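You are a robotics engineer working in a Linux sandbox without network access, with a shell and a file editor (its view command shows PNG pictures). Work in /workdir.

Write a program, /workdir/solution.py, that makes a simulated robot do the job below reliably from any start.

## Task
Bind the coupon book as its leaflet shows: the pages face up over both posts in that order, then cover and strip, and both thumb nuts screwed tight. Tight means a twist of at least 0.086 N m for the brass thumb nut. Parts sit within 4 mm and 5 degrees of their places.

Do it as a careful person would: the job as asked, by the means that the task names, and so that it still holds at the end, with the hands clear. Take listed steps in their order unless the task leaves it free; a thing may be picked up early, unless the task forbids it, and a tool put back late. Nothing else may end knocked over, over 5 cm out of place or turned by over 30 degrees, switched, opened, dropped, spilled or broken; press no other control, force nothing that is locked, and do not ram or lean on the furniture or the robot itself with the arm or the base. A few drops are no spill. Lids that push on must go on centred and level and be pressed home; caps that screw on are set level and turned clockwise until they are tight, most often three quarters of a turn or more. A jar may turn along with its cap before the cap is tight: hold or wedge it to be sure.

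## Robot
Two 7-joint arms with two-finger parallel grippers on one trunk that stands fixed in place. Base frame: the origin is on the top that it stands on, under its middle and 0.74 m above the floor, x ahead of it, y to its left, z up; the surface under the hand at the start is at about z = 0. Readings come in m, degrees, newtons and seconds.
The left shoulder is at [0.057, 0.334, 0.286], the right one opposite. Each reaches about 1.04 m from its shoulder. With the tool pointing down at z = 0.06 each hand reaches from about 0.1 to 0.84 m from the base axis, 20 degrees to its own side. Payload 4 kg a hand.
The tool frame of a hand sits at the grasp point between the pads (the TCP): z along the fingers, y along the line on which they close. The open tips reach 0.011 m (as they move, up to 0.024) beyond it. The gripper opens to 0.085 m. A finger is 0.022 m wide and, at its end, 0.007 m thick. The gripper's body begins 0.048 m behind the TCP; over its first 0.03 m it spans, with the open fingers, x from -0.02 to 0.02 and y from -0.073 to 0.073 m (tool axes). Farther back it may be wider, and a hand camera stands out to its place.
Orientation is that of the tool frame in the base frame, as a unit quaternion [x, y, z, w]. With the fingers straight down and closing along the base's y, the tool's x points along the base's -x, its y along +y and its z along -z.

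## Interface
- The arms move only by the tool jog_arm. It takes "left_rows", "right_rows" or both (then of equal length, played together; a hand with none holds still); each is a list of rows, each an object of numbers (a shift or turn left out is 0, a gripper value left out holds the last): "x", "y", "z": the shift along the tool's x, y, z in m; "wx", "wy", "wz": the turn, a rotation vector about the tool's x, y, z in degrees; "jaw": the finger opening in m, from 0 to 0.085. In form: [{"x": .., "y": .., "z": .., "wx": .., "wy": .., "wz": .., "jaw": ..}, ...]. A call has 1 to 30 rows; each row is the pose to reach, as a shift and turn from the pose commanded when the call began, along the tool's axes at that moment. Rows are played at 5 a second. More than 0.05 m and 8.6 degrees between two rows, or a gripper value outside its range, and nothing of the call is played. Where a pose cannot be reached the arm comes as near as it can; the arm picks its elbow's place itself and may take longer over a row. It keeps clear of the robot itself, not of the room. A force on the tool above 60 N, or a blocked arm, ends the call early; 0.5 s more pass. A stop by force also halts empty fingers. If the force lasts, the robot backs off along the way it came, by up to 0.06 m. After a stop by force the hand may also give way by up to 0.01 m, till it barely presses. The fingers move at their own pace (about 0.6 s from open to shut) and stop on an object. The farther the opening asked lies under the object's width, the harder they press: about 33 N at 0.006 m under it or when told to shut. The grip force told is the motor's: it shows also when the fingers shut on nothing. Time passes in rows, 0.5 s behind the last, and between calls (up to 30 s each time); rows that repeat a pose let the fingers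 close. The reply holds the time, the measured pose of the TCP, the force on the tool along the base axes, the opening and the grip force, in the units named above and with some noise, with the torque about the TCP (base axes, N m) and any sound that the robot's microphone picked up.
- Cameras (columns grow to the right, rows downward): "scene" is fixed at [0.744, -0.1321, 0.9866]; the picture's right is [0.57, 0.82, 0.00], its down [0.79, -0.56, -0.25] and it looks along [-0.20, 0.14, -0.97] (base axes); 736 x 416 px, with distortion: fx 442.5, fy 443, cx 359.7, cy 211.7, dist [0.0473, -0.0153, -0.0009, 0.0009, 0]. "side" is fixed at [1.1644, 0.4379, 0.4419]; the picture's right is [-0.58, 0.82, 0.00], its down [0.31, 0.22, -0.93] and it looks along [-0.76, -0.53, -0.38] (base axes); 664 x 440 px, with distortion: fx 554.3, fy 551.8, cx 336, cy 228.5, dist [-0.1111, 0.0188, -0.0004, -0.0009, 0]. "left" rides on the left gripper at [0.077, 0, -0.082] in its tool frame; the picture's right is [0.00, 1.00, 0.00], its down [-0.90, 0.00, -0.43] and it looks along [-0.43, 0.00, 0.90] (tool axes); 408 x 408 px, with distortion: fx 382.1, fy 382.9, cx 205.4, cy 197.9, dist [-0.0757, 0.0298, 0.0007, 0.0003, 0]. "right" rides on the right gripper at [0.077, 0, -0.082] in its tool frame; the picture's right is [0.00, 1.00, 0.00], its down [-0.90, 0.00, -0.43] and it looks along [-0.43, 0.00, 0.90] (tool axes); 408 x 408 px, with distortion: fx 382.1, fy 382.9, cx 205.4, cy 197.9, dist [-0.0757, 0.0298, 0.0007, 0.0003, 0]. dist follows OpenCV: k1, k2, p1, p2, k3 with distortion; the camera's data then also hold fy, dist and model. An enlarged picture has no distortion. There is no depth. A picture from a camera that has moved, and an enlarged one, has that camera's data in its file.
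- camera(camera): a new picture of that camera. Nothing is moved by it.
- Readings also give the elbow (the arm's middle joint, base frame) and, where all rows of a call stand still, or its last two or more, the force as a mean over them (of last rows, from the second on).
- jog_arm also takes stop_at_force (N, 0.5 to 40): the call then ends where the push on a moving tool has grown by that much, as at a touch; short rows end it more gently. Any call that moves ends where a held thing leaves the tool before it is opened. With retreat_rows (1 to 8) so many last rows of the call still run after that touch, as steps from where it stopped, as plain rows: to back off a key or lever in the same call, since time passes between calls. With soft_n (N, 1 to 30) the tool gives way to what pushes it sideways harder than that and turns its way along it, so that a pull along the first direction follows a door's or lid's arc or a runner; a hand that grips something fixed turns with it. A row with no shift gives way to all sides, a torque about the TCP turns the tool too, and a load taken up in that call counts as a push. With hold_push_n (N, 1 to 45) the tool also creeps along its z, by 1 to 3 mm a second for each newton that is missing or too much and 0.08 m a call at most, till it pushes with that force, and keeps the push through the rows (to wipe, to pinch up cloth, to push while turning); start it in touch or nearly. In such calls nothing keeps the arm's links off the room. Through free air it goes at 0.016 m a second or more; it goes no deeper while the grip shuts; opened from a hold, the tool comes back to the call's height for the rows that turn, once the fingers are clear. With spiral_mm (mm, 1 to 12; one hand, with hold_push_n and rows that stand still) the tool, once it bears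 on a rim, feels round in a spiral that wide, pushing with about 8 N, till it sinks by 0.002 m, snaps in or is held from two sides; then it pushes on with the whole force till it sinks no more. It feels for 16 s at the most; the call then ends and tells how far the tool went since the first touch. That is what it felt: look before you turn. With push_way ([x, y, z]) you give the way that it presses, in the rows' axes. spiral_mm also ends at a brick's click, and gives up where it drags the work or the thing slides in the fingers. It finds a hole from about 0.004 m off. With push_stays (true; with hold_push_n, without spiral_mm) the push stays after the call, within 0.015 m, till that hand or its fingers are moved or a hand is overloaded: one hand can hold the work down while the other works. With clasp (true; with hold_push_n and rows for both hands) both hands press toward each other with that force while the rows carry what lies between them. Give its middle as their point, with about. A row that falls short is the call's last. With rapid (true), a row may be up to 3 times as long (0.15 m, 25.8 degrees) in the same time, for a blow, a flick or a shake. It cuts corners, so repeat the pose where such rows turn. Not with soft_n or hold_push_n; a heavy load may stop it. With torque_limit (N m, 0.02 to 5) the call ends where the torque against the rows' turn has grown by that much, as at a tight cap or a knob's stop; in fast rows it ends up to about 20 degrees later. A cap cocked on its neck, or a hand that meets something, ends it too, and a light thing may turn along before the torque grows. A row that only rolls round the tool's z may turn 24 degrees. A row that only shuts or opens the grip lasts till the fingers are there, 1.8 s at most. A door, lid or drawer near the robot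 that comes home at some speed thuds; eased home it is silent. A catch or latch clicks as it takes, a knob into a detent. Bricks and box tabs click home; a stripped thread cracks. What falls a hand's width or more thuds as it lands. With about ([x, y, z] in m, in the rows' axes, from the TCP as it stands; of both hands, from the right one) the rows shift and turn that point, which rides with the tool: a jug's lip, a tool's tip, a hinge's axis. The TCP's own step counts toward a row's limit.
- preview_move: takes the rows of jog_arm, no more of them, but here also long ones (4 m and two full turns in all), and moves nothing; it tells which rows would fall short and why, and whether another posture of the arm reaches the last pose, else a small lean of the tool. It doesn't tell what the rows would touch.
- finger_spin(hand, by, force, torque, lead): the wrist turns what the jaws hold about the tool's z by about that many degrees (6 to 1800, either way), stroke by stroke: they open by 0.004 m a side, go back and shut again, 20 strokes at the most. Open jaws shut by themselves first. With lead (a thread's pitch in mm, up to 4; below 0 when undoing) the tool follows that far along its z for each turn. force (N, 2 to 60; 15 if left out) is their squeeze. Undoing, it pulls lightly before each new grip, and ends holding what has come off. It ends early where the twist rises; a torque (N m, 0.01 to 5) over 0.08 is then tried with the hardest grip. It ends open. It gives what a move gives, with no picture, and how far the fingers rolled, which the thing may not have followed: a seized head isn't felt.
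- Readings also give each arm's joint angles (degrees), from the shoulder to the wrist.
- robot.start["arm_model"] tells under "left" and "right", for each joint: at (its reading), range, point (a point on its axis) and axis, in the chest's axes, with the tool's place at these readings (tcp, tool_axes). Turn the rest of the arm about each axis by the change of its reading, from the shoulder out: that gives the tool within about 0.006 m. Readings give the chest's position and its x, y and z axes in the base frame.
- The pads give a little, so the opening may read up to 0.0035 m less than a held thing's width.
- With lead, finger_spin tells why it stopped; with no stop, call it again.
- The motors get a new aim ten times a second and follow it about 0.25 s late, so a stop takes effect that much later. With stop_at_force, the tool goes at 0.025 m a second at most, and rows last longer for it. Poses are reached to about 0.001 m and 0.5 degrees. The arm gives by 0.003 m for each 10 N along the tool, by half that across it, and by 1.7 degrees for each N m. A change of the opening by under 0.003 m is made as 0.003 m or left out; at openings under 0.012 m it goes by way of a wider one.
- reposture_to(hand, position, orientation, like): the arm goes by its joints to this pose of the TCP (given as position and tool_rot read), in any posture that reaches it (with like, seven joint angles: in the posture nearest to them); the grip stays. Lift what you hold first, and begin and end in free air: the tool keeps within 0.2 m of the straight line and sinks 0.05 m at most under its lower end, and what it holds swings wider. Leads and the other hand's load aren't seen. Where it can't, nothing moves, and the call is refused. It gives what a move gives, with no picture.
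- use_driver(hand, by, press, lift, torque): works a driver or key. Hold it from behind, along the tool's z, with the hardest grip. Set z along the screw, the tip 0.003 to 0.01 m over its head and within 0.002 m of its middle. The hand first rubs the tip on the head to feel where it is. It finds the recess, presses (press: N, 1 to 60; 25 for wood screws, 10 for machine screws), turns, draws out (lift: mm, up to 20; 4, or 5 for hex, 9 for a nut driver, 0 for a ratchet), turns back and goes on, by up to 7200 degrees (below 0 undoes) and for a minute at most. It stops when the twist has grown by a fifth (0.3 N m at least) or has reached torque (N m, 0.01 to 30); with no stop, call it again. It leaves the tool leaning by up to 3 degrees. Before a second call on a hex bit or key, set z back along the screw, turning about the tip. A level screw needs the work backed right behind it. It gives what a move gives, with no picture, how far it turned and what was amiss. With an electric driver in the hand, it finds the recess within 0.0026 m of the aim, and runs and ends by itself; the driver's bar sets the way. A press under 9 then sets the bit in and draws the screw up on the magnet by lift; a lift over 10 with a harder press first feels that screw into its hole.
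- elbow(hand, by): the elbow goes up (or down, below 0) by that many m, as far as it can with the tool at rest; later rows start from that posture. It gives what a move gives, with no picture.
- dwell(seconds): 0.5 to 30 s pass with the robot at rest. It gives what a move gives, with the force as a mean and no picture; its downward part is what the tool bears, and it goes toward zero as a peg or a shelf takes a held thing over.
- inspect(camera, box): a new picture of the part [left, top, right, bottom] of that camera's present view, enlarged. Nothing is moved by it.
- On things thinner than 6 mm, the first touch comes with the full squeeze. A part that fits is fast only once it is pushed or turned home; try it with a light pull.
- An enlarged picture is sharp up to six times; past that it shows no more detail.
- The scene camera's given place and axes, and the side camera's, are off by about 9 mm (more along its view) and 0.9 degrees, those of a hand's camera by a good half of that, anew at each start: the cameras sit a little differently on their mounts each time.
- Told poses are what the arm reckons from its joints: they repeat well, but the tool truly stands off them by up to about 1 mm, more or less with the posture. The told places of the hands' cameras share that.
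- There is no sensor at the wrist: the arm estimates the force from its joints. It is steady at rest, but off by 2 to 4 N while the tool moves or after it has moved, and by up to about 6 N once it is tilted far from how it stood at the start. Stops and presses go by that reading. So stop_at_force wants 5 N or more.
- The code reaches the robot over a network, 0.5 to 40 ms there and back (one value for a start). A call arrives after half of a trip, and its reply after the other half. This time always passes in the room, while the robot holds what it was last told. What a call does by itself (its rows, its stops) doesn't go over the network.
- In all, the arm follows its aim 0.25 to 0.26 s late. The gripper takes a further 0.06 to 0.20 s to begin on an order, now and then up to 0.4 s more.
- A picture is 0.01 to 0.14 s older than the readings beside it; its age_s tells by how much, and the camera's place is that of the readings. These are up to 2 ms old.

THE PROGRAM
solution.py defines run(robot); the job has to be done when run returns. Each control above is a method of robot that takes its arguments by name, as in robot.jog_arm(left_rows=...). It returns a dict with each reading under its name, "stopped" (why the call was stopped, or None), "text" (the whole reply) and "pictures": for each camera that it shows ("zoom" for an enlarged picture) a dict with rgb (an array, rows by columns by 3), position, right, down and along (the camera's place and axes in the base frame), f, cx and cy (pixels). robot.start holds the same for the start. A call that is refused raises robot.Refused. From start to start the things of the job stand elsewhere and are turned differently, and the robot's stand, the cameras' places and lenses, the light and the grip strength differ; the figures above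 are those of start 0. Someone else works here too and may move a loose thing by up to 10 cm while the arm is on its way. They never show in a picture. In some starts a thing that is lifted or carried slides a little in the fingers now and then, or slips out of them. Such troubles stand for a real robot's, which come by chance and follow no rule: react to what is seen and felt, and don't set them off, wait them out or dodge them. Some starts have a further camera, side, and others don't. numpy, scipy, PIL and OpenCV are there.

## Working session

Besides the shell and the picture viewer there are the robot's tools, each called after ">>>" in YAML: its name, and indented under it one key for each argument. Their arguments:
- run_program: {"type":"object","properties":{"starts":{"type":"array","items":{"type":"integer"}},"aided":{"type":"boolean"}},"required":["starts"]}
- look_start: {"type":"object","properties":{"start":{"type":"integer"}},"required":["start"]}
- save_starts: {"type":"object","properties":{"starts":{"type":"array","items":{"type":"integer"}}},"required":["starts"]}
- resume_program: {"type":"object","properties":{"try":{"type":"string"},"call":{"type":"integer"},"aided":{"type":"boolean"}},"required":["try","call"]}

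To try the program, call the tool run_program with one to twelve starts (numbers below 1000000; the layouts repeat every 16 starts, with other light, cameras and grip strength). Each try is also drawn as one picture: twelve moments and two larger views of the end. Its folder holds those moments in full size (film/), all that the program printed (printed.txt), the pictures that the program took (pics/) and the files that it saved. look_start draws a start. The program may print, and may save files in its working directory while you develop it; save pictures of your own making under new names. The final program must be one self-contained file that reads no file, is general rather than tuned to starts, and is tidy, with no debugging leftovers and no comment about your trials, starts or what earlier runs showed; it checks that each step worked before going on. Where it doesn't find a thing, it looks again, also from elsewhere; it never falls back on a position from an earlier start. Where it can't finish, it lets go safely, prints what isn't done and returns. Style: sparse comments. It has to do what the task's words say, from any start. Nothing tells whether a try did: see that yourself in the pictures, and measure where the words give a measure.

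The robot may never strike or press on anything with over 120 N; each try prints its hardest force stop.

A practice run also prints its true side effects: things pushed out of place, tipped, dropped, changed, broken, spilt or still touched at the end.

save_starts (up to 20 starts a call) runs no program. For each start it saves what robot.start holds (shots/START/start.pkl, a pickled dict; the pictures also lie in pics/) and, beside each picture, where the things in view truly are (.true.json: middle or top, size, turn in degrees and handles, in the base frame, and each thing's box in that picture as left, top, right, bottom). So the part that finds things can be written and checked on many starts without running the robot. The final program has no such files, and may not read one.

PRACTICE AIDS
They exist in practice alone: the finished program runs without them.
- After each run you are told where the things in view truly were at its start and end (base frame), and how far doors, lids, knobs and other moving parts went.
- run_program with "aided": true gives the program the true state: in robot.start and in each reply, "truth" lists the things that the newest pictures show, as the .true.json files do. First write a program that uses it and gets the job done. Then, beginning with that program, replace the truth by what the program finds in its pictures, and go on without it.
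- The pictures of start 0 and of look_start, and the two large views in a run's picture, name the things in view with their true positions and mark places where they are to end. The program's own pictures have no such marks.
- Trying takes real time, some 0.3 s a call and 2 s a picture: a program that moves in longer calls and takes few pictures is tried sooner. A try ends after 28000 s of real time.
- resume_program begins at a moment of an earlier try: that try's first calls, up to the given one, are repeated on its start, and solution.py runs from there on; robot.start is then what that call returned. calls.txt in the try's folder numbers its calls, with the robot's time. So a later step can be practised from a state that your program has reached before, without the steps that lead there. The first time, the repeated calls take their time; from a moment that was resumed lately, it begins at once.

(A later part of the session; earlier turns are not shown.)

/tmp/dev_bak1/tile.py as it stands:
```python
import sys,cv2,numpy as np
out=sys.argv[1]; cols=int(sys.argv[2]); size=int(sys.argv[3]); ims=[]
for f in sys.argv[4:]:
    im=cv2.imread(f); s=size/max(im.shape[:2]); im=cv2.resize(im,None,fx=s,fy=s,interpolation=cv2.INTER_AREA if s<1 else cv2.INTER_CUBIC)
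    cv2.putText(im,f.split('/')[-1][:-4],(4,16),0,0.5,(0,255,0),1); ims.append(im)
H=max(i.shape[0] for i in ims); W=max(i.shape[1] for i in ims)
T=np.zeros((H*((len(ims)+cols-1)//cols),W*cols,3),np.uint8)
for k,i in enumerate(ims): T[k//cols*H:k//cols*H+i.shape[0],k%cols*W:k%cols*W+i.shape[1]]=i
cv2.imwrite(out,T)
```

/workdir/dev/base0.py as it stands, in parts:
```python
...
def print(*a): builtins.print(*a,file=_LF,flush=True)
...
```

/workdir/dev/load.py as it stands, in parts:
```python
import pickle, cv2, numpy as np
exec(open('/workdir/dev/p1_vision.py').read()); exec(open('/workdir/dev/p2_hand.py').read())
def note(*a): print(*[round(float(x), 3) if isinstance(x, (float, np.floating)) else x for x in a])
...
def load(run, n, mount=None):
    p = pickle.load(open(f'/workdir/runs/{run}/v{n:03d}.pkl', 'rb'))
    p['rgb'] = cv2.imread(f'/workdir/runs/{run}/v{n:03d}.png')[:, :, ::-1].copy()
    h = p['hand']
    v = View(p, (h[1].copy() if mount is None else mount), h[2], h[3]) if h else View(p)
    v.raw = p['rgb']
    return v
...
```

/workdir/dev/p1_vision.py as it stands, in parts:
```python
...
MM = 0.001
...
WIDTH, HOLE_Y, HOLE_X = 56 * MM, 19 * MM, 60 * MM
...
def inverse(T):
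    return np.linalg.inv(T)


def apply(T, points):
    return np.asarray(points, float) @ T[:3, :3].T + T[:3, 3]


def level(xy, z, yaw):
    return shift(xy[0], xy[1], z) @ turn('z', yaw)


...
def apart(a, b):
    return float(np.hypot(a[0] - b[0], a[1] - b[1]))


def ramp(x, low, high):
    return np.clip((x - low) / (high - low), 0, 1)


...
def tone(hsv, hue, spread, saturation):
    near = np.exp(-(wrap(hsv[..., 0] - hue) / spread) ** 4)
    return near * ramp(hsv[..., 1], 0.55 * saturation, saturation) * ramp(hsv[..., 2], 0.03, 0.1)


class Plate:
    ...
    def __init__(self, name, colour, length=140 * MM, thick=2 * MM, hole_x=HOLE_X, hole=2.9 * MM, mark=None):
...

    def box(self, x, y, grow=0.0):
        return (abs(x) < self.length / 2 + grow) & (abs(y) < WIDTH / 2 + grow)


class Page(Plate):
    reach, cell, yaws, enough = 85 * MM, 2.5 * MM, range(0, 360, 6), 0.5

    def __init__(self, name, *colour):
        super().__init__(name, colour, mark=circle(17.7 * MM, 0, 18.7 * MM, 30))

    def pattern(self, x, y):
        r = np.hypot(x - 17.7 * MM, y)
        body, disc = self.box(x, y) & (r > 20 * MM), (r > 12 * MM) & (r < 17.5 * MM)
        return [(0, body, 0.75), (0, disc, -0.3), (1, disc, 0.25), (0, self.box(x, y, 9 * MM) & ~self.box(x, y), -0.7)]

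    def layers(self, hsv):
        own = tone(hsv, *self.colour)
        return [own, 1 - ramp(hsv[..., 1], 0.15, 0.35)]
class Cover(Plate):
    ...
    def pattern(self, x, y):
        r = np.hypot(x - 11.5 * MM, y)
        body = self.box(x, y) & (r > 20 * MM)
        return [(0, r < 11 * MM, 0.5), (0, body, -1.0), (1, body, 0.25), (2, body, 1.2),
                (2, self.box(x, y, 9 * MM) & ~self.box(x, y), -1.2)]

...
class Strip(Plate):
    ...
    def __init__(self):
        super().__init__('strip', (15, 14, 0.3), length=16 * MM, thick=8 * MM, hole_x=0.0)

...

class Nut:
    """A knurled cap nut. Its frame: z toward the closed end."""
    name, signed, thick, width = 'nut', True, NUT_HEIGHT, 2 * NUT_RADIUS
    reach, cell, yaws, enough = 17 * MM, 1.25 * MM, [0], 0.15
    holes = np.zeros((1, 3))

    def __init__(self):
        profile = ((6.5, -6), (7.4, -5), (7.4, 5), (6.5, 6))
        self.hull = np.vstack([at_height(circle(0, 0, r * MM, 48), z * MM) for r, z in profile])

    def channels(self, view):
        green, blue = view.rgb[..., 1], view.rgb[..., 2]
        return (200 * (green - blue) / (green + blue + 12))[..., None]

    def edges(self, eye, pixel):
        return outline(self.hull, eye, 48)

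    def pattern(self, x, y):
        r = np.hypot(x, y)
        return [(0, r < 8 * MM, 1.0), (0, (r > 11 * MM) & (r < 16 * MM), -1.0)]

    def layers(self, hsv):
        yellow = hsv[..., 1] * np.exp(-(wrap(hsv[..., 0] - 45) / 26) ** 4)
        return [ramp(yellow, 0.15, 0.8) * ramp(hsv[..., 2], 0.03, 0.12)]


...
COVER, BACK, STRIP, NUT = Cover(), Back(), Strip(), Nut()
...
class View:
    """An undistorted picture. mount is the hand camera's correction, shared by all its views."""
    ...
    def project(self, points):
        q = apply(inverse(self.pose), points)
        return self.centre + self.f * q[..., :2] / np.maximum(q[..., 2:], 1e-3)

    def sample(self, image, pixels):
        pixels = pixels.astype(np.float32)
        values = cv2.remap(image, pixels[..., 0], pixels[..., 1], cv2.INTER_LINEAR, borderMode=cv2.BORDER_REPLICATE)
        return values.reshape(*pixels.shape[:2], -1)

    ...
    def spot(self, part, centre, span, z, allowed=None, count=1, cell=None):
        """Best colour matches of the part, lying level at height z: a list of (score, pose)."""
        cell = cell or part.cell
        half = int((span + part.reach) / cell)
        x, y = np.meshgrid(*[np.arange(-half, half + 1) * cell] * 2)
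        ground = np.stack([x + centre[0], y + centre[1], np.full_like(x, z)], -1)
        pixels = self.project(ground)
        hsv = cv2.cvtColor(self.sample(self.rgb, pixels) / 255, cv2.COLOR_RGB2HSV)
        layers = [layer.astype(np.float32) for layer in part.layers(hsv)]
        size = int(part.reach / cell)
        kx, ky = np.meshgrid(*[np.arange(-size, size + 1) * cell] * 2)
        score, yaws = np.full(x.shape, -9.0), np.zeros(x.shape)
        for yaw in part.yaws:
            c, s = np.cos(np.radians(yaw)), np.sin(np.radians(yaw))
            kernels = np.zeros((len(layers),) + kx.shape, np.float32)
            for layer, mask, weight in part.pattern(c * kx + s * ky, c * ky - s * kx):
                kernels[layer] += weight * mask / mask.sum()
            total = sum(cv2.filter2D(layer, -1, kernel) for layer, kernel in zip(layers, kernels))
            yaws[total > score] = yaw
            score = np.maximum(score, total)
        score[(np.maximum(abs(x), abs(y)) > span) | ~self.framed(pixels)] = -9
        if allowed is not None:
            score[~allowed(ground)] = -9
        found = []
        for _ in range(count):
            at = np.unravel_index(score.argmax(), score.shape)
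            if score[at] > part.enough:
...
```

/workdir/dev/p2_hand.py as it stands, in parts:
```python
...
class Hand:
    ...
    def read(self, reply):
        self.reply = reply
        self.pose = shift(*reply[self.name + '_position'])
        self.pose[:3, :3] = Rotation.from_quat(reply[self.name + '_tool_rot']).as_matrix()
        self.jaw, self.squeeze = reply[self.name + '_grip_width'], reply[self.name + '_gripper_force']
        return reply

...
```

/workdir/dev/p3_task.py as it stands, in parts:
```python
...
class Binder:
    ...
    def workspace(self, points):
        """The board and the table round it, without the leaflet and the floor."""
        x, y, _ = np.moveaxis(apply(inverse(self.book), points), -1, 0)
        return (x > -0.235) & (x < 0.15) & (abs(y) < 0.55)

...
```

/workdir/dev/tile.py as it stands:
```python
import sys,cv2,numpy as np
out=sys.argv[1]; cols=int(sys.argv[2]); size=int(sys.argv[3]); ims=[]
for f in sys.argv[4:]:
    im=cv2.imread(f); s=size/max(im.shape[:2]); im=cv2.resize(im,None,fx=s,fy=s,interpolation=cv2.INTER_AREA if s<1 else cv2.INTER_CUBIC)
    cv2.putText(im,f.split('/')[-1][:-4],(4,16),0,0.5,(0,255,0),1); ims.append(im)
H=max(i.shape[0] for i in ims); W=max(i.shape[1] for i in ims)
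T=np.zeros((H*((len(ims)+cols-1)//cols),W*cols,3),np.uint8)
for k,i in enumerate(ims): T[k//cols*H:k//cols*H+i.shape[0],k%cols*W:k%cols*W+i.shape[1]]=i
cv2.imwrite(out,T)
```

```bash
cd /workdir && grep -n "seated cover" -A32 runs/013_start15/log.txt | cut -c1-160; python3 -c "
import json
for s in range(16):
    import glob
    t=json.load(open(glob.glob(f'shots/{s}/pics/*scene*.true.json')[0]))['things']
    d={x['name']:x for x in t}
    b=d['coupon book back']
    print(s,'back',b['centre'],b['yaw'],'board',d['coupon book board']['centre'],d['coupon book board']['yaw'],'leaf',d['coupon book leaflet']['centre'],d['coupon book leaflet']['yaw'])
    for x in t:
        if 'strip' in x['name'] or 'nut' in x['name']: print('    ',x['name'],x['centre'],x['yaw'],x['tilt'])
"
```

```text
280:seated cover [-0.37 -0.2  -0.93 -0.34 -0.2  -1.02] -0.046 0.206 [0.94 0.94 0.94] True
281-  move left [360. 470. 380.] miss [-0.95 -2.37 -1.09] [-0.04  0.23  0.04] F [-0.4, 0.3, 0.4] jaw 0.085 0.1 q [ -76.    6.  -55.   90. -175.  -87.    0.] 399
282-  picture 52
283-  picture 53
284-  picture 54
285-candidate strip 0.7 [ 298.9  -112.48   16.  ] 0.0
286-candidate strip 0.69 [298.01 -91.23  16.  ] 0.0
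287-candidate strip 0.65 [295.51 -59.98  16.  ] 0.0
288-candidate strip 0.61 [ 298.9  -143.73   16.  ] 0.0
289-candidate strip 0.59 [295.51 -28.73  16.  ] 0.0
290-candidate strip 0.56 [645.15 -43.73  16.  ] 0.0
291-candidate strip 0.53 [645.88 238.77  16.  ] 0.0
292-candidate strip 0.51 [645.88 458.77  16.  ] 0.0
293-candidate strip 0.51 [645.88 427.52  16.  ] 0.0
294-candidate strip 0.49 [645.88 396.27  16.  ] 0.0
295-candidate nut 0.76 [568.38 166.27  16.  ] 0.0
296-candidate nut 0.5 [655.15 -12.48  16.  ] 0.0
297-candidate nut 0.38 [511.76  87.52  16.  ] 0.0
298-candidate nut 0.16 [349.63 231.27  16.  ] 0.0
299-candidate nut 0.15 [349.63 306.27  16.  ] 0.0
300-  move right [470.51 100.03 200.  ] miss [0.79 0.32 0.6 ] [ 0.11 -0.11 -0.39] F [-1.0, -1.2, -1.0] jaw 0.085 0.1 q [  26.   53.  -51.   60. -142.  -83.  -69
301-  move right [ 298.9  -112.48  120.  ] miss [ 0.2  -0.28  1.  ] [ 0.11  0.11 -0.39] F [-0.8, -0.7, -2.1] jaw 0.085 0.1 q [   0.   31.  -58.  123. -142.  -45
302-  picture 55
303-small strip [(np.float64(0.47), array([ 291.4 , -134.98])), (np.float64(0.43), array([ 291.4 , -103.73]))]
304-  move right [ 299.05 -141.42   85.  ] miss [-0.55  0.05  0.8 ] [-0.44 -0.21 -0.28] F [-1.8, 0.0, -0.2] jaw 0.085 0.1 q [   6.   30.  -42.  129. -144.  -34.
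305-  picture 56
306-  move right [ 299.06 -128.56   85.  ] miss [ 0.25 -0.26  1.1 ] [ 0.08 -0.22 -0.31] F [-0.1, 0.0, -0.1] jaw 0.085 0.0 q [  -4.   40.  -63.  127. -127.  -46.
307-  picture 57
308-fit strip [ 318.17 -133.84  -71.42] [ 319.88 -133.64  -72.09] 95.09 60.893 [0.14 0.11 0.13 0.16 0.19 0.19 0.13 0.12 0.18 0.14 0.18 0.16]
309-  move right [298.01 -91.23 120.  ] miss [ 0.68 -0.73  1.6 ] [-0.23  0.   -0.27] F [0.1, 0.0, -1.2] jaw 0.085 0.2 q [   4.   33.  -57.  121. -142.  -47.  -8
310-  picture 58
311-small strip [(np.float64(0.47), array([ 290.51, -111.23])), (np.float64(0.44), array([290.51, -79.98]))]
312-  move right [ 298.16 -117.67   85.  ] miss [-0.89 -0.64  1.1 ] [-0.19 -0.18 -0.17] F [-0.1, 0.4, -0.5] jaw 0.085 0.1 q [  11.   30.  -41.  126. -145.  -35.
0 back [0.453, 0.042, 0.027] 45.0 board [0.474, 0.021, 0.009] 45.0 leaf [0.284, 0.242, 0.133] 47.0
     walnut binding strip [0.553, -0.109, 0.013] -66.0 0
     brass thumb nut [0.488, -0.071, 0.015] 95.0 0
     brass thumb nut [0.533, -0.013, 0.015] -31.0 0
1 back [0.453, 0.042, 0.027] 45.0 board [0.474, 0.021, 0.009] 45.0 leaf [0.233, 0.245, 0.133] 45.0
     walnut binding strip [0.512, -0.059, 0.013] -113.0 0
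     brass thumb nut [0.583, -0.002, 0.015] 11.0 0
     brass thumb nut [0.576, -0.088, 0.015] 144.0 0
2 back [0.44, 0.1, 0.027] 90.0 board [0.47, 0.1, 0.009] 90.0 leaf [0.176, 0.037, 0.133] 95.0
     walnut binding strip [0.628, 0.089, 0.013] 73.0 0
     brass thumb nut [0.543, 0.127, 0.015] -4.0 0
     brass thumb nut [0.564, 0.41, 0.015] 165.0 0
3 back [0.44, 0.1, 0.027] 90.0 board [0.47, 0.1, 0.009] 90.0 leaf [0.174, 0.023, 0.133] 96.0
     walnut binding strip [0.583, 0.083, 0.013] 164.0 0
     brass thumb nut [0.623, 0.035, 0.015] 10.0 0
     brass thumb nut [0.557, 0.165, 0.015] 35.0 0
4 back [0.453, -0.042, 0.027] 135.0 board [0.474, -0.021, 0.009] 135.0 leaf [0.241, -0.183, 0.133] 135.0
     walnut binding strip [0.566, 0.033, 0.013] 59.0 0
     brass thumb nut [0.553, 0.099, 0.015] -169.0 0
     brass thumb nut [0.695, 0.011, 0.006] 146.0 0
5 back [0.453, 0.042, 0.027] 45.0 board [0.474, 0.021, 0.009] 45.0 leaf [0.269, 0.238, 0.133] 48.0
     walnut binding strip [0.601, -0.104, 0.008] 48.0 40
     brass thumb nut [0.383, -0.281, 0.015] -104.0 0
     brass thumb nut [0.462, -0.068, 0.015] 109.0 0
6 back [0.453, 0.042, 0.027] 45.0 board [0.474, 0.021, 0.009] 45.0 leaf [0.238, 0.19, 0.133] 44.0
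     walnut binding strip [0.511, -0.05, 0.013] -121.0 0
     brass thumb nut [0.581, 0.0, 0.015] -134.0 0
     brass thumb nut [0.547, -0.132, 0.015] -14.0 0
7 back [0.453, -0.042, 0.027] 135.0 board [0.474, -0.021, 0.009] 135.0 leaf [0.26, -0.226, 0.133] 133.0
     walnut binding strip [0.528, 0.085, 0.013] 83.0 0
     brass thumb nut [0.762, -0.12, 0.015] -37.0 0
     brass thumb nut [0.573, -0.019, 0.015] 95.0 0
8 back [0.44, 0.1, 0.027] 90.0 board [0.47, 0.1, 0.009] 90.0 leaf [0.17, 0.034, 0.133] 89.0
     walnut binding strip [0.59, 0.046, 0.013] -41.0 0
     brass thumb nut [0.529, 0.052, 0.015] 95.0 0
     brass thumb nut [0.653, 0.213, 0.006] 167.0 0
9 back [0.44, 0.1, 0.027] 90.0 board [0.47, 0.1, 0.009] 90.0 leaf [0.156, 0.03, 0.133] 90.0
     walnut binding strip [0.56, 0.159, 0.013] -25.0 0
     brass thumb nut [0.573, 0.108, 0.015] 1.0 0
     brass thumb nut [0.532, 0.054, 0.015] -99.0 0
10 back [0.453, 0.042, 0.027] 45.0 board [0.474, 0.021, 0.009] 45.0 leaf [0.222, 0.252, 0.133] 45.0
     walnut binding strip [0.549, -0.141, 0.013] 153.0 0
     brass thumb nut [0.602, -0.035, 0.015] -38.0 0
     brass thumb nut [0.606, -0.102, 0.007] 42.0 90
11 back [0.417, -0.007, 0.027] 135.0 board [0.438, 0.014, 0.009] 135.0 leaf [0.23, -0.192, 0.133] 139.0
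     walnut binding strip [0.549, 0.117, 0.013] -10.0 0
     brass thumb nut [0.526, 0.037, 0.015] -109.0 0
     brass thumb nut [0.495, 0.052, 0.015] -96.0 0
12 back [0.44, -0.1, 0.027] 90.0 board [0.47, -0.1, 0.009] 90.0 leaf [0.176, -0.063, 0.133] 90.0
     walnut binding strip [0.617, -0.042, 0.013] -8.0 0
     brass thumb nut [0.621, -0.392, 0.015] -2.0 0
     brass thumb nut [0.543, -0.158, 0.015] -108.0 0
13 back [0.453, 0.042, 0.027] 45.0 board [0.474, 0.021, 0.009] 45.0 leaf [0.275, 0.237, 0.133] 40.0
     walnut binding strip [0.515, -0.065, 0.013] -123.0 0
     brass thumb nut [0.294, -0.231, 0.015] 116.0 0
     brass thumb nut [0.578, -0.081, 0.015] 41.0 0
14 back [0.453, 0.042, 0.027] 45.0 board [0.474, 0.021, 0.009] 45.0 leaf [0.256, 0.222, 0.133] 48.0
     walnut binding strip [0.503, -0.081, 0.013] -140.0 0
     brass thumb nut [0.634, -0.054, 0.015] -11.0 0
     brass thumb nut [0.576, -0.078, 0.015] 130.0 0
15 back [0.44, 0.1, 0.027] 90.0 board [0.47, 0.1, 0.009] 90.0 leaf [0.178, 0.017, 0.133] 94.0
     walnut binding strip [0.657, 0.073, 0.008] -85.0 90
     brass thumb nut [0.656, -0.011, 0.007] 86.0 90
     brass thumb nut [0.57, 0.168, 0.015] -98.0 0
```

```bash
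cd /workdir && python3 dev/tile.py /tmp/a.png 3 520 runs/013_start15/v052.png runs/013_start15/v053.png runs/013_start15/v054.png && python3 -c "
import cv2
for n in (52,53,54): print(cv2.imread(f'runs/013_start15/v{n:03d}.png').shape)"; grep -n "picture\|^small\|^fit" runs/013_start15/log.txt | sed -n '72,100p' | cut -c1-150
```

```text
(416, 736, 3)
(416, 736, 3)
(416, 736, 3)
329:  picture 66
347:  picture 67
348:small strip [(np.float64(0.48), array([ 291.4 , -124.98])), (np.float64(0.41), array([291.4 , -93.73]))]
350:  picture 68
352:  picture 69
353:fit strip [ 315.3  -124.78  -65.67] [ 315.88 -125.62  -63.72] 85.814 62.994 [0.13 0.1  0.13 0.14 0.19 0.18 0.1  0.07 0.16 0.14 0.15 0.16]
355:  picture 70
356:small strip [(np.float64(0.48), array([ 291.76, -147.48])), (np.float64(0.46), array([ 290.51, -116.23])), (np.float64(0.33), array([290.51, -84.9
358:  picture 71
360:  picture 72
361:fit strip [ 317.55 -115.07  -71.78] [ 320.09 -115.88  -71.8 ] 95.702 60.215 [0.12 0.09 0.12 0.12 0.18 0.18 0.09 0.08 0.13 0.14 0.12 0.13]
363:  picture 73
364:small strip [(np.float64(0.47), array([ 290.51, -103.73])), (np.float64(0.43), array([290.51, -72.48])), (np.float64(0.31), array([290.51, -41.23]
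366:  picture 74
368:  picture 75
369:fit strip [311.69 -74.27 -56.44] [313.37 -74.34 -55.49] -89.481 119.33 [0.12 0.14 0.14 0.13 0.11 0.25 0.11 0.08 0.14 0.31 0.09 0.13]
374:  picture 76
375:small strip []
377:  picture 77
378:small strip []
380:  picture 78
381:small strip [(np.float64(0.47), array([665.51, 159.87])), (np.float64(0.44), array([643.01, 126.12])), (np.float64(0.4), array([643.01,   9.87]))]
383:  picture 79
385:  picture 80
386:fit strip [656.37 117.61 -22.74] [654.67 117.62 -21.83] 90.03 64.875 [0.26 0.24 0.08 0.09 0.32 0.37 0.26 0.12 0.28 0.25 0.06 0.32]
390:  picture 81
391:small strip []
393:  picture 82
394:small strip [(np.float64(0.4), array([ 556.6 , -119.99]))]
```

View /tmp/a.png

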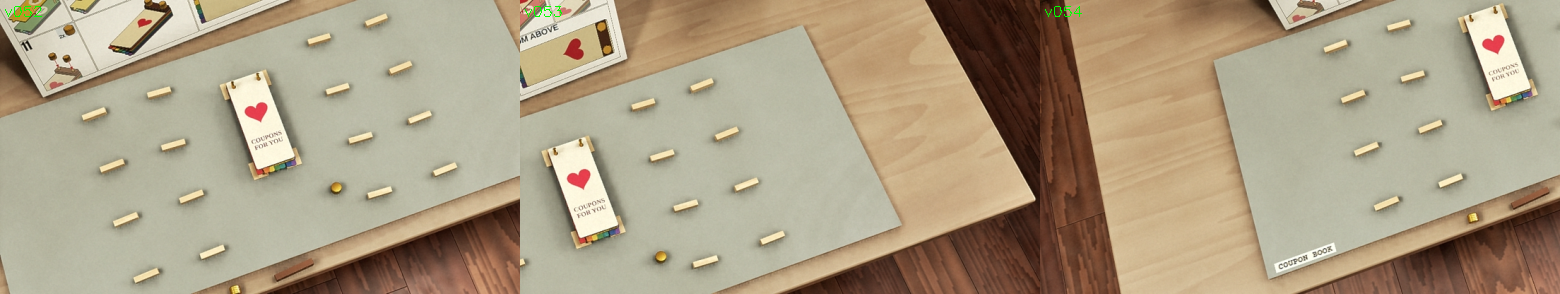

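```bash
cd /workdir && cat dev/t_scene.py; ls runs/005_start15 | head -50; python3 dev/tile.py /tmp/a.png 4 400 shots/*/pics/*scene.png; python3 dev/tile.py /tmp/b.png 4 400 runs/013_start15/v055.png runs/013_start15/v056.png runs/013_start15/v078.png runs/013_start15/v079.png runs/013_start15/v080.png runs/013_start15/v081.png runs/013_start15/v082.png runs/013_start15/v083.png
```

```text
import sys,pickle,json,time; sys.path.insert(0,'dev')
from p1_vision import *
np.set_printoptions(precision=2,suppress=True,linewidth=170)
def und(p):
    K=np.array([[p['f'],0,p['cx']],[0,p['fy'],p['cy']],[0,0,1]]); K2=K.copy(); K2[1,1]=p['f']
    return dict(p,rgb=cv2.undistort(p['rgb'],K,p['dist'],None,K2))
for s in range(16):
    v=View(und(pickle.load(open(f'shots/{s}/start.pkl','rb'))['pictures']['scene']))
    th=json.load(open(f'shots/{s}/pics/000_scene.true.json'))['things']
    line=f'{s:2d} '; t0=time.time()
    for part in PAGES+[COVER,BACK]:
        t=[t for t in th if part.name.split()[0] in t['name']][0]
        part.enough=-9
        f=v.spot(part,(0.45,0),0.48,0.02,count=5,cell=4*MM)
        good=[x for x in f if apart(x[1][:2,3],t['centre'])<0.04]; bad=[x for x in f if apart(x[1][:2,3],t['centre'])>0.06]
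        line+=f"{part.name[:3]} {good[0][0] if good else 0:.2f}/{bad[0][0] if bad else -1:.2f} {wrap(heading(good[0][1])-t['yaw']-90) if good else 0:4.0f}|"
    print(line,round(time.time()-t0,1))
back_left_0.pkl
back_left_0.png
back_left_1.pkl
back_left_1.png
back_left_2.pkl
back_left_2.png
back_left_3.pkl
back_left_3.png
back_right_0.pkl
back_right_0.png
back_right_1.pkl
back_right_1.png
back_right_2.pkl
back_right_2.png
back_right_3.pkl
back_right_3.png
blue.pkl
blue.png
cal_left_purple_0.pkl
cal_left_purple_0.png
cal_left_purple_1.pkl
cal_left_purple_1.png
cal_left_purple_2.pkl
cal_left_purple_2.png
cal_left_purple_3.pkl
cal_left_purple_3.png
cal_right_blue_0.pkl
cal_right_blue_0.png
cal_right_blue_1.pkl
cal_right_blue_1.png
cal_right_blue_2.pkl
cal_right_blue_2.png
cal_right_blue_3.pkl
cal_right_blue_3.png
calls.txt
cover.pkl
cover.png
film
film.png
green.pkl
green.png
log.txt
orange.pkl
orange.png
pics
printed.txt
purple.pkl
purple.png
red.pkl
red.png
```

View /tmp/a.png

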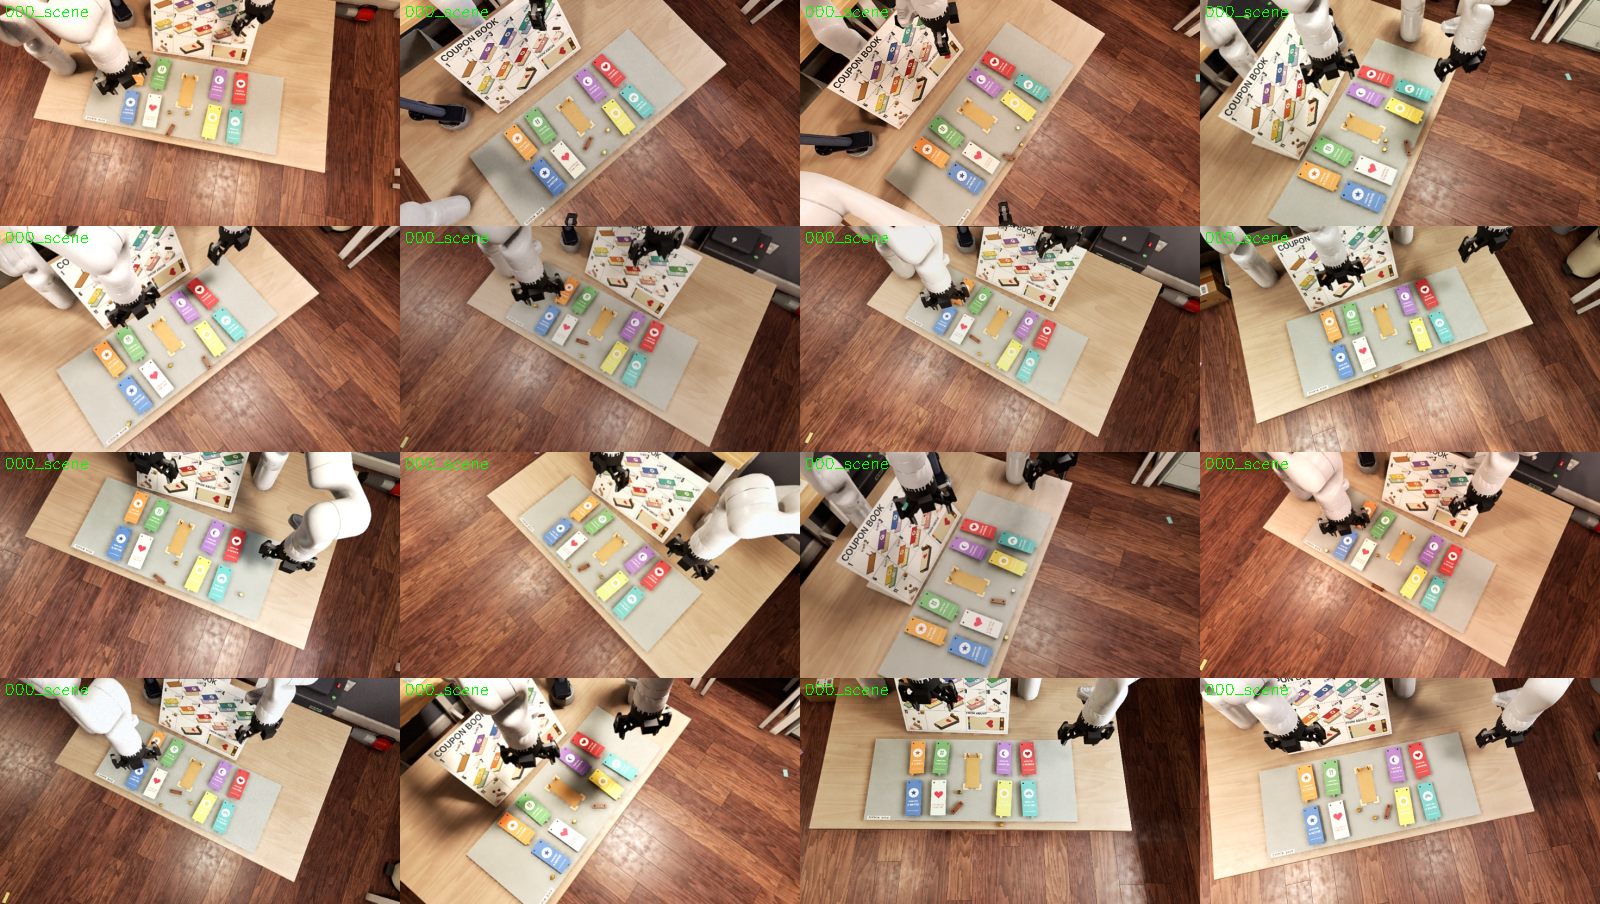

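View /tmp/b.png

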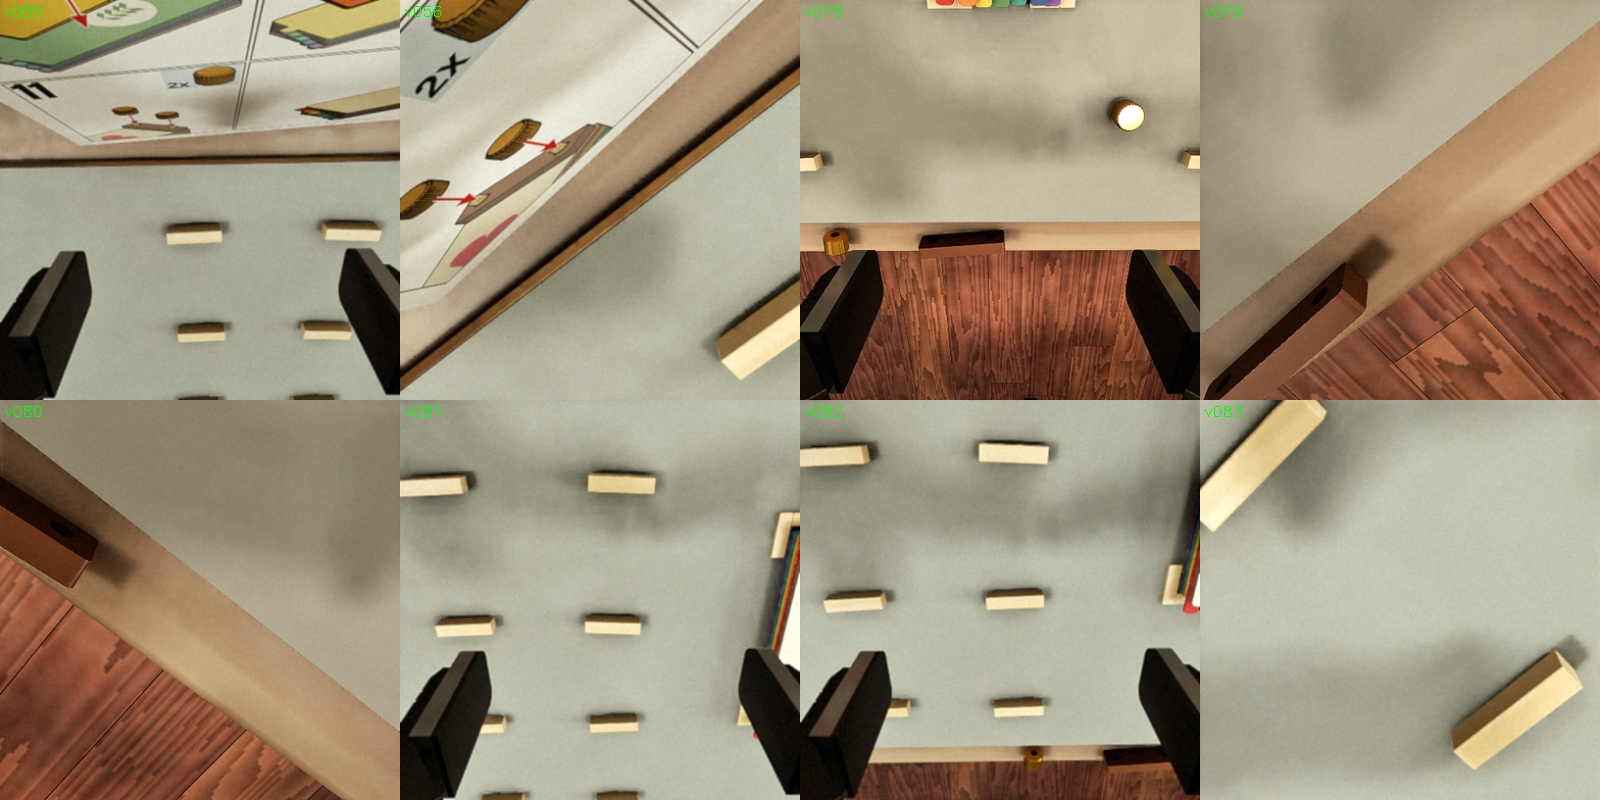

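```bash
cd /workdir && python3 - <<'E'
import re
p='dev/p1_vision.py'; s=open(p).read()
s=s.replace("""    def pattern(self, x, y):
        r = np.hypot(x - 17.7 * MM, y)
        body, disc = self.box(x, y) & (r > 20 * MM), (r > 12 * MM) & (r < 17.5 * MM)
        return [(0, body, 0.75), (0, disc, -0.3), (1, disc, 0.25), (0, self.box(x, y, 9 * MM) & ~self.box(x, y), -0.7)]
""","""    def tests(self, x, y):
        r = np.hypot(x - 17.7 * MM, y)
        body, disc = self.box(x, y) & (r > 20 * MM), (r > 12 * MM) & (r < 17.5 * MM)
        yield (0, body, 0.75), (0, disc, -0.3), (1, disc, 0.25), (0, self.margin(x, y), -0.7)
""")
s=s.replace("""    def pattern(self, x, y):
        r = np.hypot(x - 11.5 * MM, y)
        body = self.box(x, y) & (r > 20 * MM)
        return [(0, r < 11 * MM, 0.5), (0, body, -1.0), (1, body, 0.25), (2, body, 1.2),
                (2, self.box(x, y, 9 * MM) & ~self.box(x, y), -1.2)]
""","""    def tests(self, x, y):
        r = np.hypot(x - 11.5 * MM, y)
        body = self.box(x, y) & (r > 20 * MM)
        yield (0, r < 11 * MM, 0.5), (0, body, -1.0), (1, body, 0.25), (2, body, 1.2), (2, self.margin(x, y), -1.2)
""")
s=s.replace("""    def pattern(self, x, y):
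        return [(0, self.box(x, y), 0.6), (0, (abs(x) < 36 * MM) & (abs(y) < 18 * MM), 0.4),
                (0, self.box(x, y, 9 * MM) & ~self.box(x, y), -0.8)]
""","""    def tests(self, x, y):
        yield (0, self.box(x, y), 0.6), (0, (abs(x) < 36 * MM) & (abs(y) < 18 * MM), 0.4), (0, self.margin(x, y), -0.8)
""")
s=s.replace("""    def pattern(self, x, y):
        body, ring = self.box(x, y, -2 * MM), self.box(x, y, 8 * MM) & ~self.box(x, y, 2 * MM)
        return [(0, body, 1.0), (0, ring, -1.0)]

    def layers(self, hsv):
        return [tone(hsv, *self.colour) * (1 - 0.7 * ramp(hsv[..., 2], 0.65, 0.9))]
""","""    def tests(self, x, y):
        body = (abs(x) < 4.5 * MM) & (abs(y) < 25 * MM)
        yield (0, body, 1.5),
        yield (1, body, 1.0), (1, (abs(x) > 11 * MM) & (abs(x) < 17 * MM) & (abs(y) < 25 * MM), -1.0)
        for end in (-y, y):
            near = (abs(x) < 4.5 * MM) & (end > 32 * MM)
            yield (1, body, 0.5), (1, body & (end > 15 * MM), 0.5), (1, near, -1.0)

    def layers(self, hsv):
        darkness = -np.log(hsv[..., 2] * (1 - 0.75 * hsv[..., 1]) + 0.04)
        return [tone(hsv, *self.colour), darkness]
""")
s=s.replace("""    def pattern(self, x, y):
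        r = np.hypot(x, y)
        return [(0, r < 8 * MM, 1.0), (0, (r > 11 * MM) & (r < 16 * MM), -1.0)]
""","""    def tests(self, x, y):
        r = np.hypot(x, y)
        yield (0, r < 8 * MM, 1.0), (0, (r > 11 * MM) & (r < 16 * MM), -1.0)
""")
s=s.replace("""    def box(self, x, y, grow=0.0):
        return (abs(x) < self.length / 2 + grow) & (abs(y) < WIDTH / 2 + grow)
""","""    def box(self, x, y, grow=0.0):
        return (abs(x) < self.length / 2 + grow) & (abs(y) < WIDTH / 2 + grow)

    def margin(self, x, y):
        return self.box(x, y, 9 * MM) & ~self.box(x, y)
""")
s=s.replace('''        """Best colour matches of the part, lying level at height z: a list of (score, pose)."""''',
'''        """Best colour matches of the part, lying level at height z: a list of (score, pose).

        The score is that of the part's weakest test; a test weighs the means of (layer, region, weight).
        """''')
s=s.replace("""            kernels = np.zeros((len(layers),) + kx.shape, np.float32)
            for layer, mask, weight in part.pattern(c * kx + s * ky, c * ky - s * kx):
                kernels[layer] += weight * mask / mask.sum()
            total = sum(cv2.filter2D(layer, -1, kernel) for layer, kernel in zip(layers, kernels))
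""","""            total = np.inf
            for test in part.tests(c * kx + s * ky, c * ky - s * kx):
                kernels = {}
                for layer, region, weight in test:
                    kernels[layer] = kernels.get(layer, 0) + weight * region / region.sum()
                total = np.minimum(total, sum(cv2.filter2D(layers[k], -1, kernels[k]) for k in kernels))
""")
open(p,'w').write(s)
E
cat > dev/t_small_scene.py <<'E'
exec(open('/workdir/dev/load.py').read())
import json,time
def und(p):
    K=np.array([[p['f'],0,p['cx']],[0,p['fy'],p['cy']],[0,0,1]]); K2=K.copy(); K2[1,1]=p['f']
    return dict(p,rgb=cv2.undistort(p['rgb'],K,p['dist'],None,K2))
class B: pass
def truth(s):
    th=json.load(open(f'shots/{s}/pics/000_scene.true.json'))['things']
    b=B(); t=[t for t in th if 'back' in t['name']][0]; b.book=level(t['centre'],0.0105,t['yaw']+90)
    return th,b
def report(v,part,th,b,centre,span,z,tol):
    ts=[t['centre'] for t in th if part.name in t['name']]
    part.enough=-9
    f=v.spot(part,centre,span,z,lambda p: Binder.workspace(b,p),count=6)
    good=[x for x in f if min(apart(x[1][:2,3],t) for t in ts)<tol]; bad=[x for x in f if min(apart(x[1][:2,3],t) for t in ts)>tol+0.015]
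    return f"{part.name} {[round(float(g[0]),2) for g in good]} / {bad[0][0] if bad else -1:.2f} {apply(inverse(b.book),bad[0][1][:3,3])[:2]*1000 if bad else ''}"
if __name__=='__main__':
  for s in range(16):
    v=View(und(pickle.load(open(f'shots/{s}/start.pkl','rb'))['pictures']['scene']))
    th,b=truth(s); t0=time.time()
    print(s,*[report(v,p,th,b,b.book[:2,3],0.45,0.016,0.03) for p in (STRIP,NUT)],round(time.time()-t0,1))
  th,b=truth(15)
  for n in (52,53,54): print(n,report(load('013_start15',n),STRIP,th,b,b.book[:2,3],0.45,0.016,0.03))
  for n in (55,56,78,79,80,81,82,83):
    v=load('013_start15',n); print(n,report(v,STRIP,th,b,v.tool[:2,3],0.09,0.014,0.02))
E
python3 dev/t_small_scene.py
```

```text
0 strip [] / 0.96 [-41.54 372.11] nut [0.58, 0.57] / 0.52 [ -79.55 -109.6 ] 3.3
1 strip [0.56] / 0.36 [ 30.05 401.28] nut [0.33] / 0.47 [-107.83 -123.74] 3.0
2 strip [0.55] / 1.33 [  47.5  -436.25] nut [0.52] / 0.43 [ -82.5 -122.5] 3.8
3 strip [0.54] / 0.30 [ 148.75 -257.5 ] nut [0.51, 0.44] / 0.39 [ -97.5 -125. ] 3.6
4 strip [0.38] / 0.60 [ -75.13 -506.47] nut [] / 0.53 [-111.37 -125.51] 3.9
5 strip [0.82] / 0.89 [-95.46 341.18] nut [0.6] / 0.54 [ -91.04 -137.  ] 3.4
6 strip [0.63] / 0.72 [-65.41 335.88] nut [0.49, 0.46] / 0.38 [ 67.18 217.44] 3.4
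7 strip [] / 0.91 [ -76.9  -529.45] nut [0.55] / 0.49 [ -70.71 -127.28] 3.7
8 strip [0.65] / 0.39 [-227.5   106.25] nut [0.65, 0.61] / 0.50 [ -76.25 -118.75] 3.4
9 strip [0.48] / 0.24 [ 102.5 -232.5] nut [0.62, 0.54] / 0.53 [-108.75 -141.25] 3.5
10 strip [] / 0.34 [ 60.99 250.14] nut [0.32] / 0.48 [-104.3  -129.05] 3.1
11 strip [] / 0.76 [-159.98 -366.81] nut [0.44, 0.35] / 0.50 [ -85.74 -124.63] 3.2
12 strip [0.34] / 1.05 [145.    18.75] nut [0.52, 0.45] / 0.39 [ -77.5 -132.5] 3.2
13 strip [0.62] / 0.67 [103.41 271.35] nut [0.46, 0.43] / 0.37 [ -68.94 -132.58] 3.2
14 strip [0.61] / 0.98 [-75.13 347.37] nut [0.45, 0.42] / 0.38 [ -84.85 -127.28] 3.6
15 strip [0.29] / 0.35 [140. 150.] nut [0.5, 0.33] / 0.43 [ -97.5  -136.25] 3.3
52 strip [] / 0.40 [150.   278.75]
53 strip [] / 0.35 [-76.25  -7.5 ]
54 strip [] / 0.39 [150.   278.75]
55 strip [] / 0.52 [145.9 229.6]
56 strip [] / 0.59 [145.05 231.  ]
78 strip [1.2] / 0.62 [-234.25   86.7 ]
79 strip [0.99] / 0.44 [-210.7   -14.15]
80 strip [0.89] / 0.38 [-230.6   -79.55]
81 strip [] / 0.34 [-16.  219.8]
82 strip [] / 0.54 [-120.5  220.1]
83 strip [] / 0.09 [-154.    223.05]
```

```bash
cd /workdir && cat > /tmp/t.py <<'E'
__name__='x'
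exec(open('/workdir/dev/t_small_scene.py').read())
ims=[]
def crop(v,c,z=0.016):
    x,y=np.meshgrid(*[np.arange(-80,81)*0.75*MM]*2)
    g=np.stack([x+c[0],y+c[1],np.full_like(x,z)],-1)
    rgb=v.sample(v.rgb,v.project(g)); hsv=cv2.cvtColor(rgb/255,cv2.COLOR_RGB2HSV)
    l=STRIP.layers(hsv)
    return np.vstack([rgb[:,:,::-1],np.repeat(l[0][...,None]*255,3,2),np.repeat(l[1][...,None]*80,3,2),np.repeat(((hsv[...,0:1]+10)%360)*5,3,2)]).clip(0,255).astype(np.uint8)
for s in (0,7,10,11,12,4,15):
    v=View(und(pickle.load(open(f'shots/{s}/start.pkl','rb'))['pictures']['scene']))
    th,b=truth(s); ims.append(crop(v,[t for t in th if 'strip' in t['name']][0]['centre']))
for n in (52,54,78): ims.append(crop(load('013_start15',n),(0.657,0.073)))
cv2.imwrite('/tmp/a.png',np.hstack(ims))
E
python3 /tmp/t.py
```

```text
(no output)
```

View /tmp/a.png

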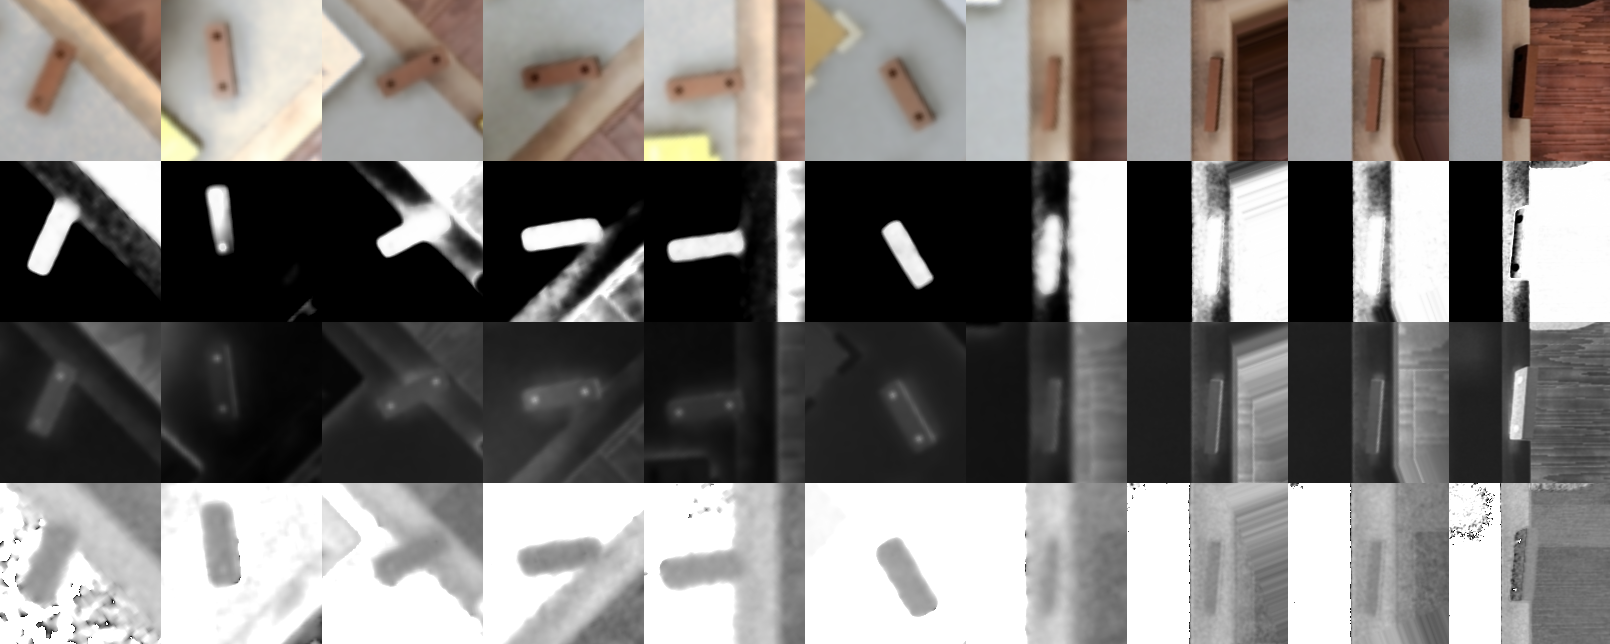

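```bash
cd /workdir && python3 - <<'E'
p='dev/p1_vision.py'; s=open(p).read()
a=s.index("    def tests(self, x, y):\n        body = (abs(x) < 4.5"); b=s.index("class Nut:")
s=s[:a]+'''    def tests(self, x, y):
        body = (abs(x) < 4 * MM) & (abs(y) < 25 * MM)
        yield (0, body, 1.0), (0, (abs(x) > 10 * MM) & (abs(x) < 16 * MM) & (abs(y) < 25 * MM), -1.0)
        for end in (-y, y):
            yield (0, body, 0.5), (0, body & (end > 15 * MM), 0.5), (0, (abs(x) < 4 * MM) & (end > 32 * MM), -1.0)

    def layers(self, hsv):
        red, green, _ = np.moveaxis(cv2.cvtColor(hsv, cv2.COLOR_HSV2RGB) + 0.03, -1, 0)
        return [np.clip(2.5 * np.log(red / green), 0, 1.3)]


'''+s[b:]
s=s.replace("super().__init__('strip', (15, 14, 0.3), length","super().__init__('strip', None, length")
open(p,'w').write(s)
E
python3 dev/t_small_scene.py
```

```text
0 strip [0.64] / 0.69 [ 110.49 -228.93] nut [0.58, 0.57] / 0.52 [ -79.55 -109.6 ] 3.2
1 strip [0.89] / 0.70 [  76.01 -236.88] nut [0.33] / 0.47 [-107.83 -123.74] 3.2
2 strip [0.77] / 0.68 [ 107.5  -188.75] nut [0.52] / 0.43 [ -82.5 -122.5] 2.8
3 strip [0.89] / 0.64 [  88.75 -237.5 ] nut [0.51, 0.44] / 0.39 [ -97.5 -125. ] 3.3
4 strip [0.59] / 0.66 [  76.9 -241.3] nut [] / 0.53 [-111.37 -125.51] 3.2
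5 strip [0.88] / 0.66 [ 101.65 -257.21] nut [0.6] / 0.54 [ -91.04 -137.  ] 3.2
6 strip [0.9] / 0.68 [  96.34 -181.2 ] nut [0.49, 0.46] / 0.38 [ 67.18 217.44] 3.1
7 strip [] / 0.66 [ 120.21 -245.72] nut [0.55] / 0.49 [ -70.71 -127.28] 3.2
8 strip [1.06] / 0.69 [ 113.75 -233.75] nut [0.65, 0.61] / 0.50 [ -76.25 -118.75] 3.3
9 strip [0.87] / 0.68 [  81.25 -255.  ] nut [0.62, 0.54] / 0.53 [-108.75 -141.25] 3.2
10 strip [] / 0.70 [  83.09 -247.49] nut [0.32] / 0.48 [-104.3  -129.05] 3.3
11 strip [0.78] / 0.66 [ 104.3  -240.42] nut [0.44, 0.35] / 0.50 [ -85.74 -124.63] 3.2
12 strip [] / 0.63 [ 113.75 -250.  ] nut [0.52, 0.45] / 0.39 [ -77.5 -132.5] 2.7
13 strip [0.86] / 0.66 [ 121.98 -252.79] nut [0.46, 0.43] / 0.37 [ -68.94 -132.58] 2.9
14 strip [0.87] / 0.67 [  99.88 -243.07] nut [0.45, 0.42] / 0.38 [ -84.85 -127.28] 2.9
15 strip [] / 0.61 [  92.5 -250. ] nut [0.5, 0.33] / 0.43 [ -97.5  -136.25] 2.7
52 strip [0.51] / 0.51 [13.75 -5.  ]
53 strip [] / 0.51 [ 15.  -12.5]
54 strip [0.5, 0.31] / 0.52 [ 15.  -12.5]
55 strip [] / 0.28 [148.4  248.35]
56 strip [] / 0.50 [148.8  299.75]
78 strip [0.46] / 0.40 [-225.5  -68.3]
79 strip [0.43, 0.17] / 0.35 [-228.2   -49.15]
80 strip [0.47] / 0.38 [-228.1  -68.3]
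81 strip [] / 0.22 [ 12.75 217.3 ]
82 strip [] / 0.22 [-116.75  220.1 ]
83 strip [] / 0.23 [-154.    218.05]
```

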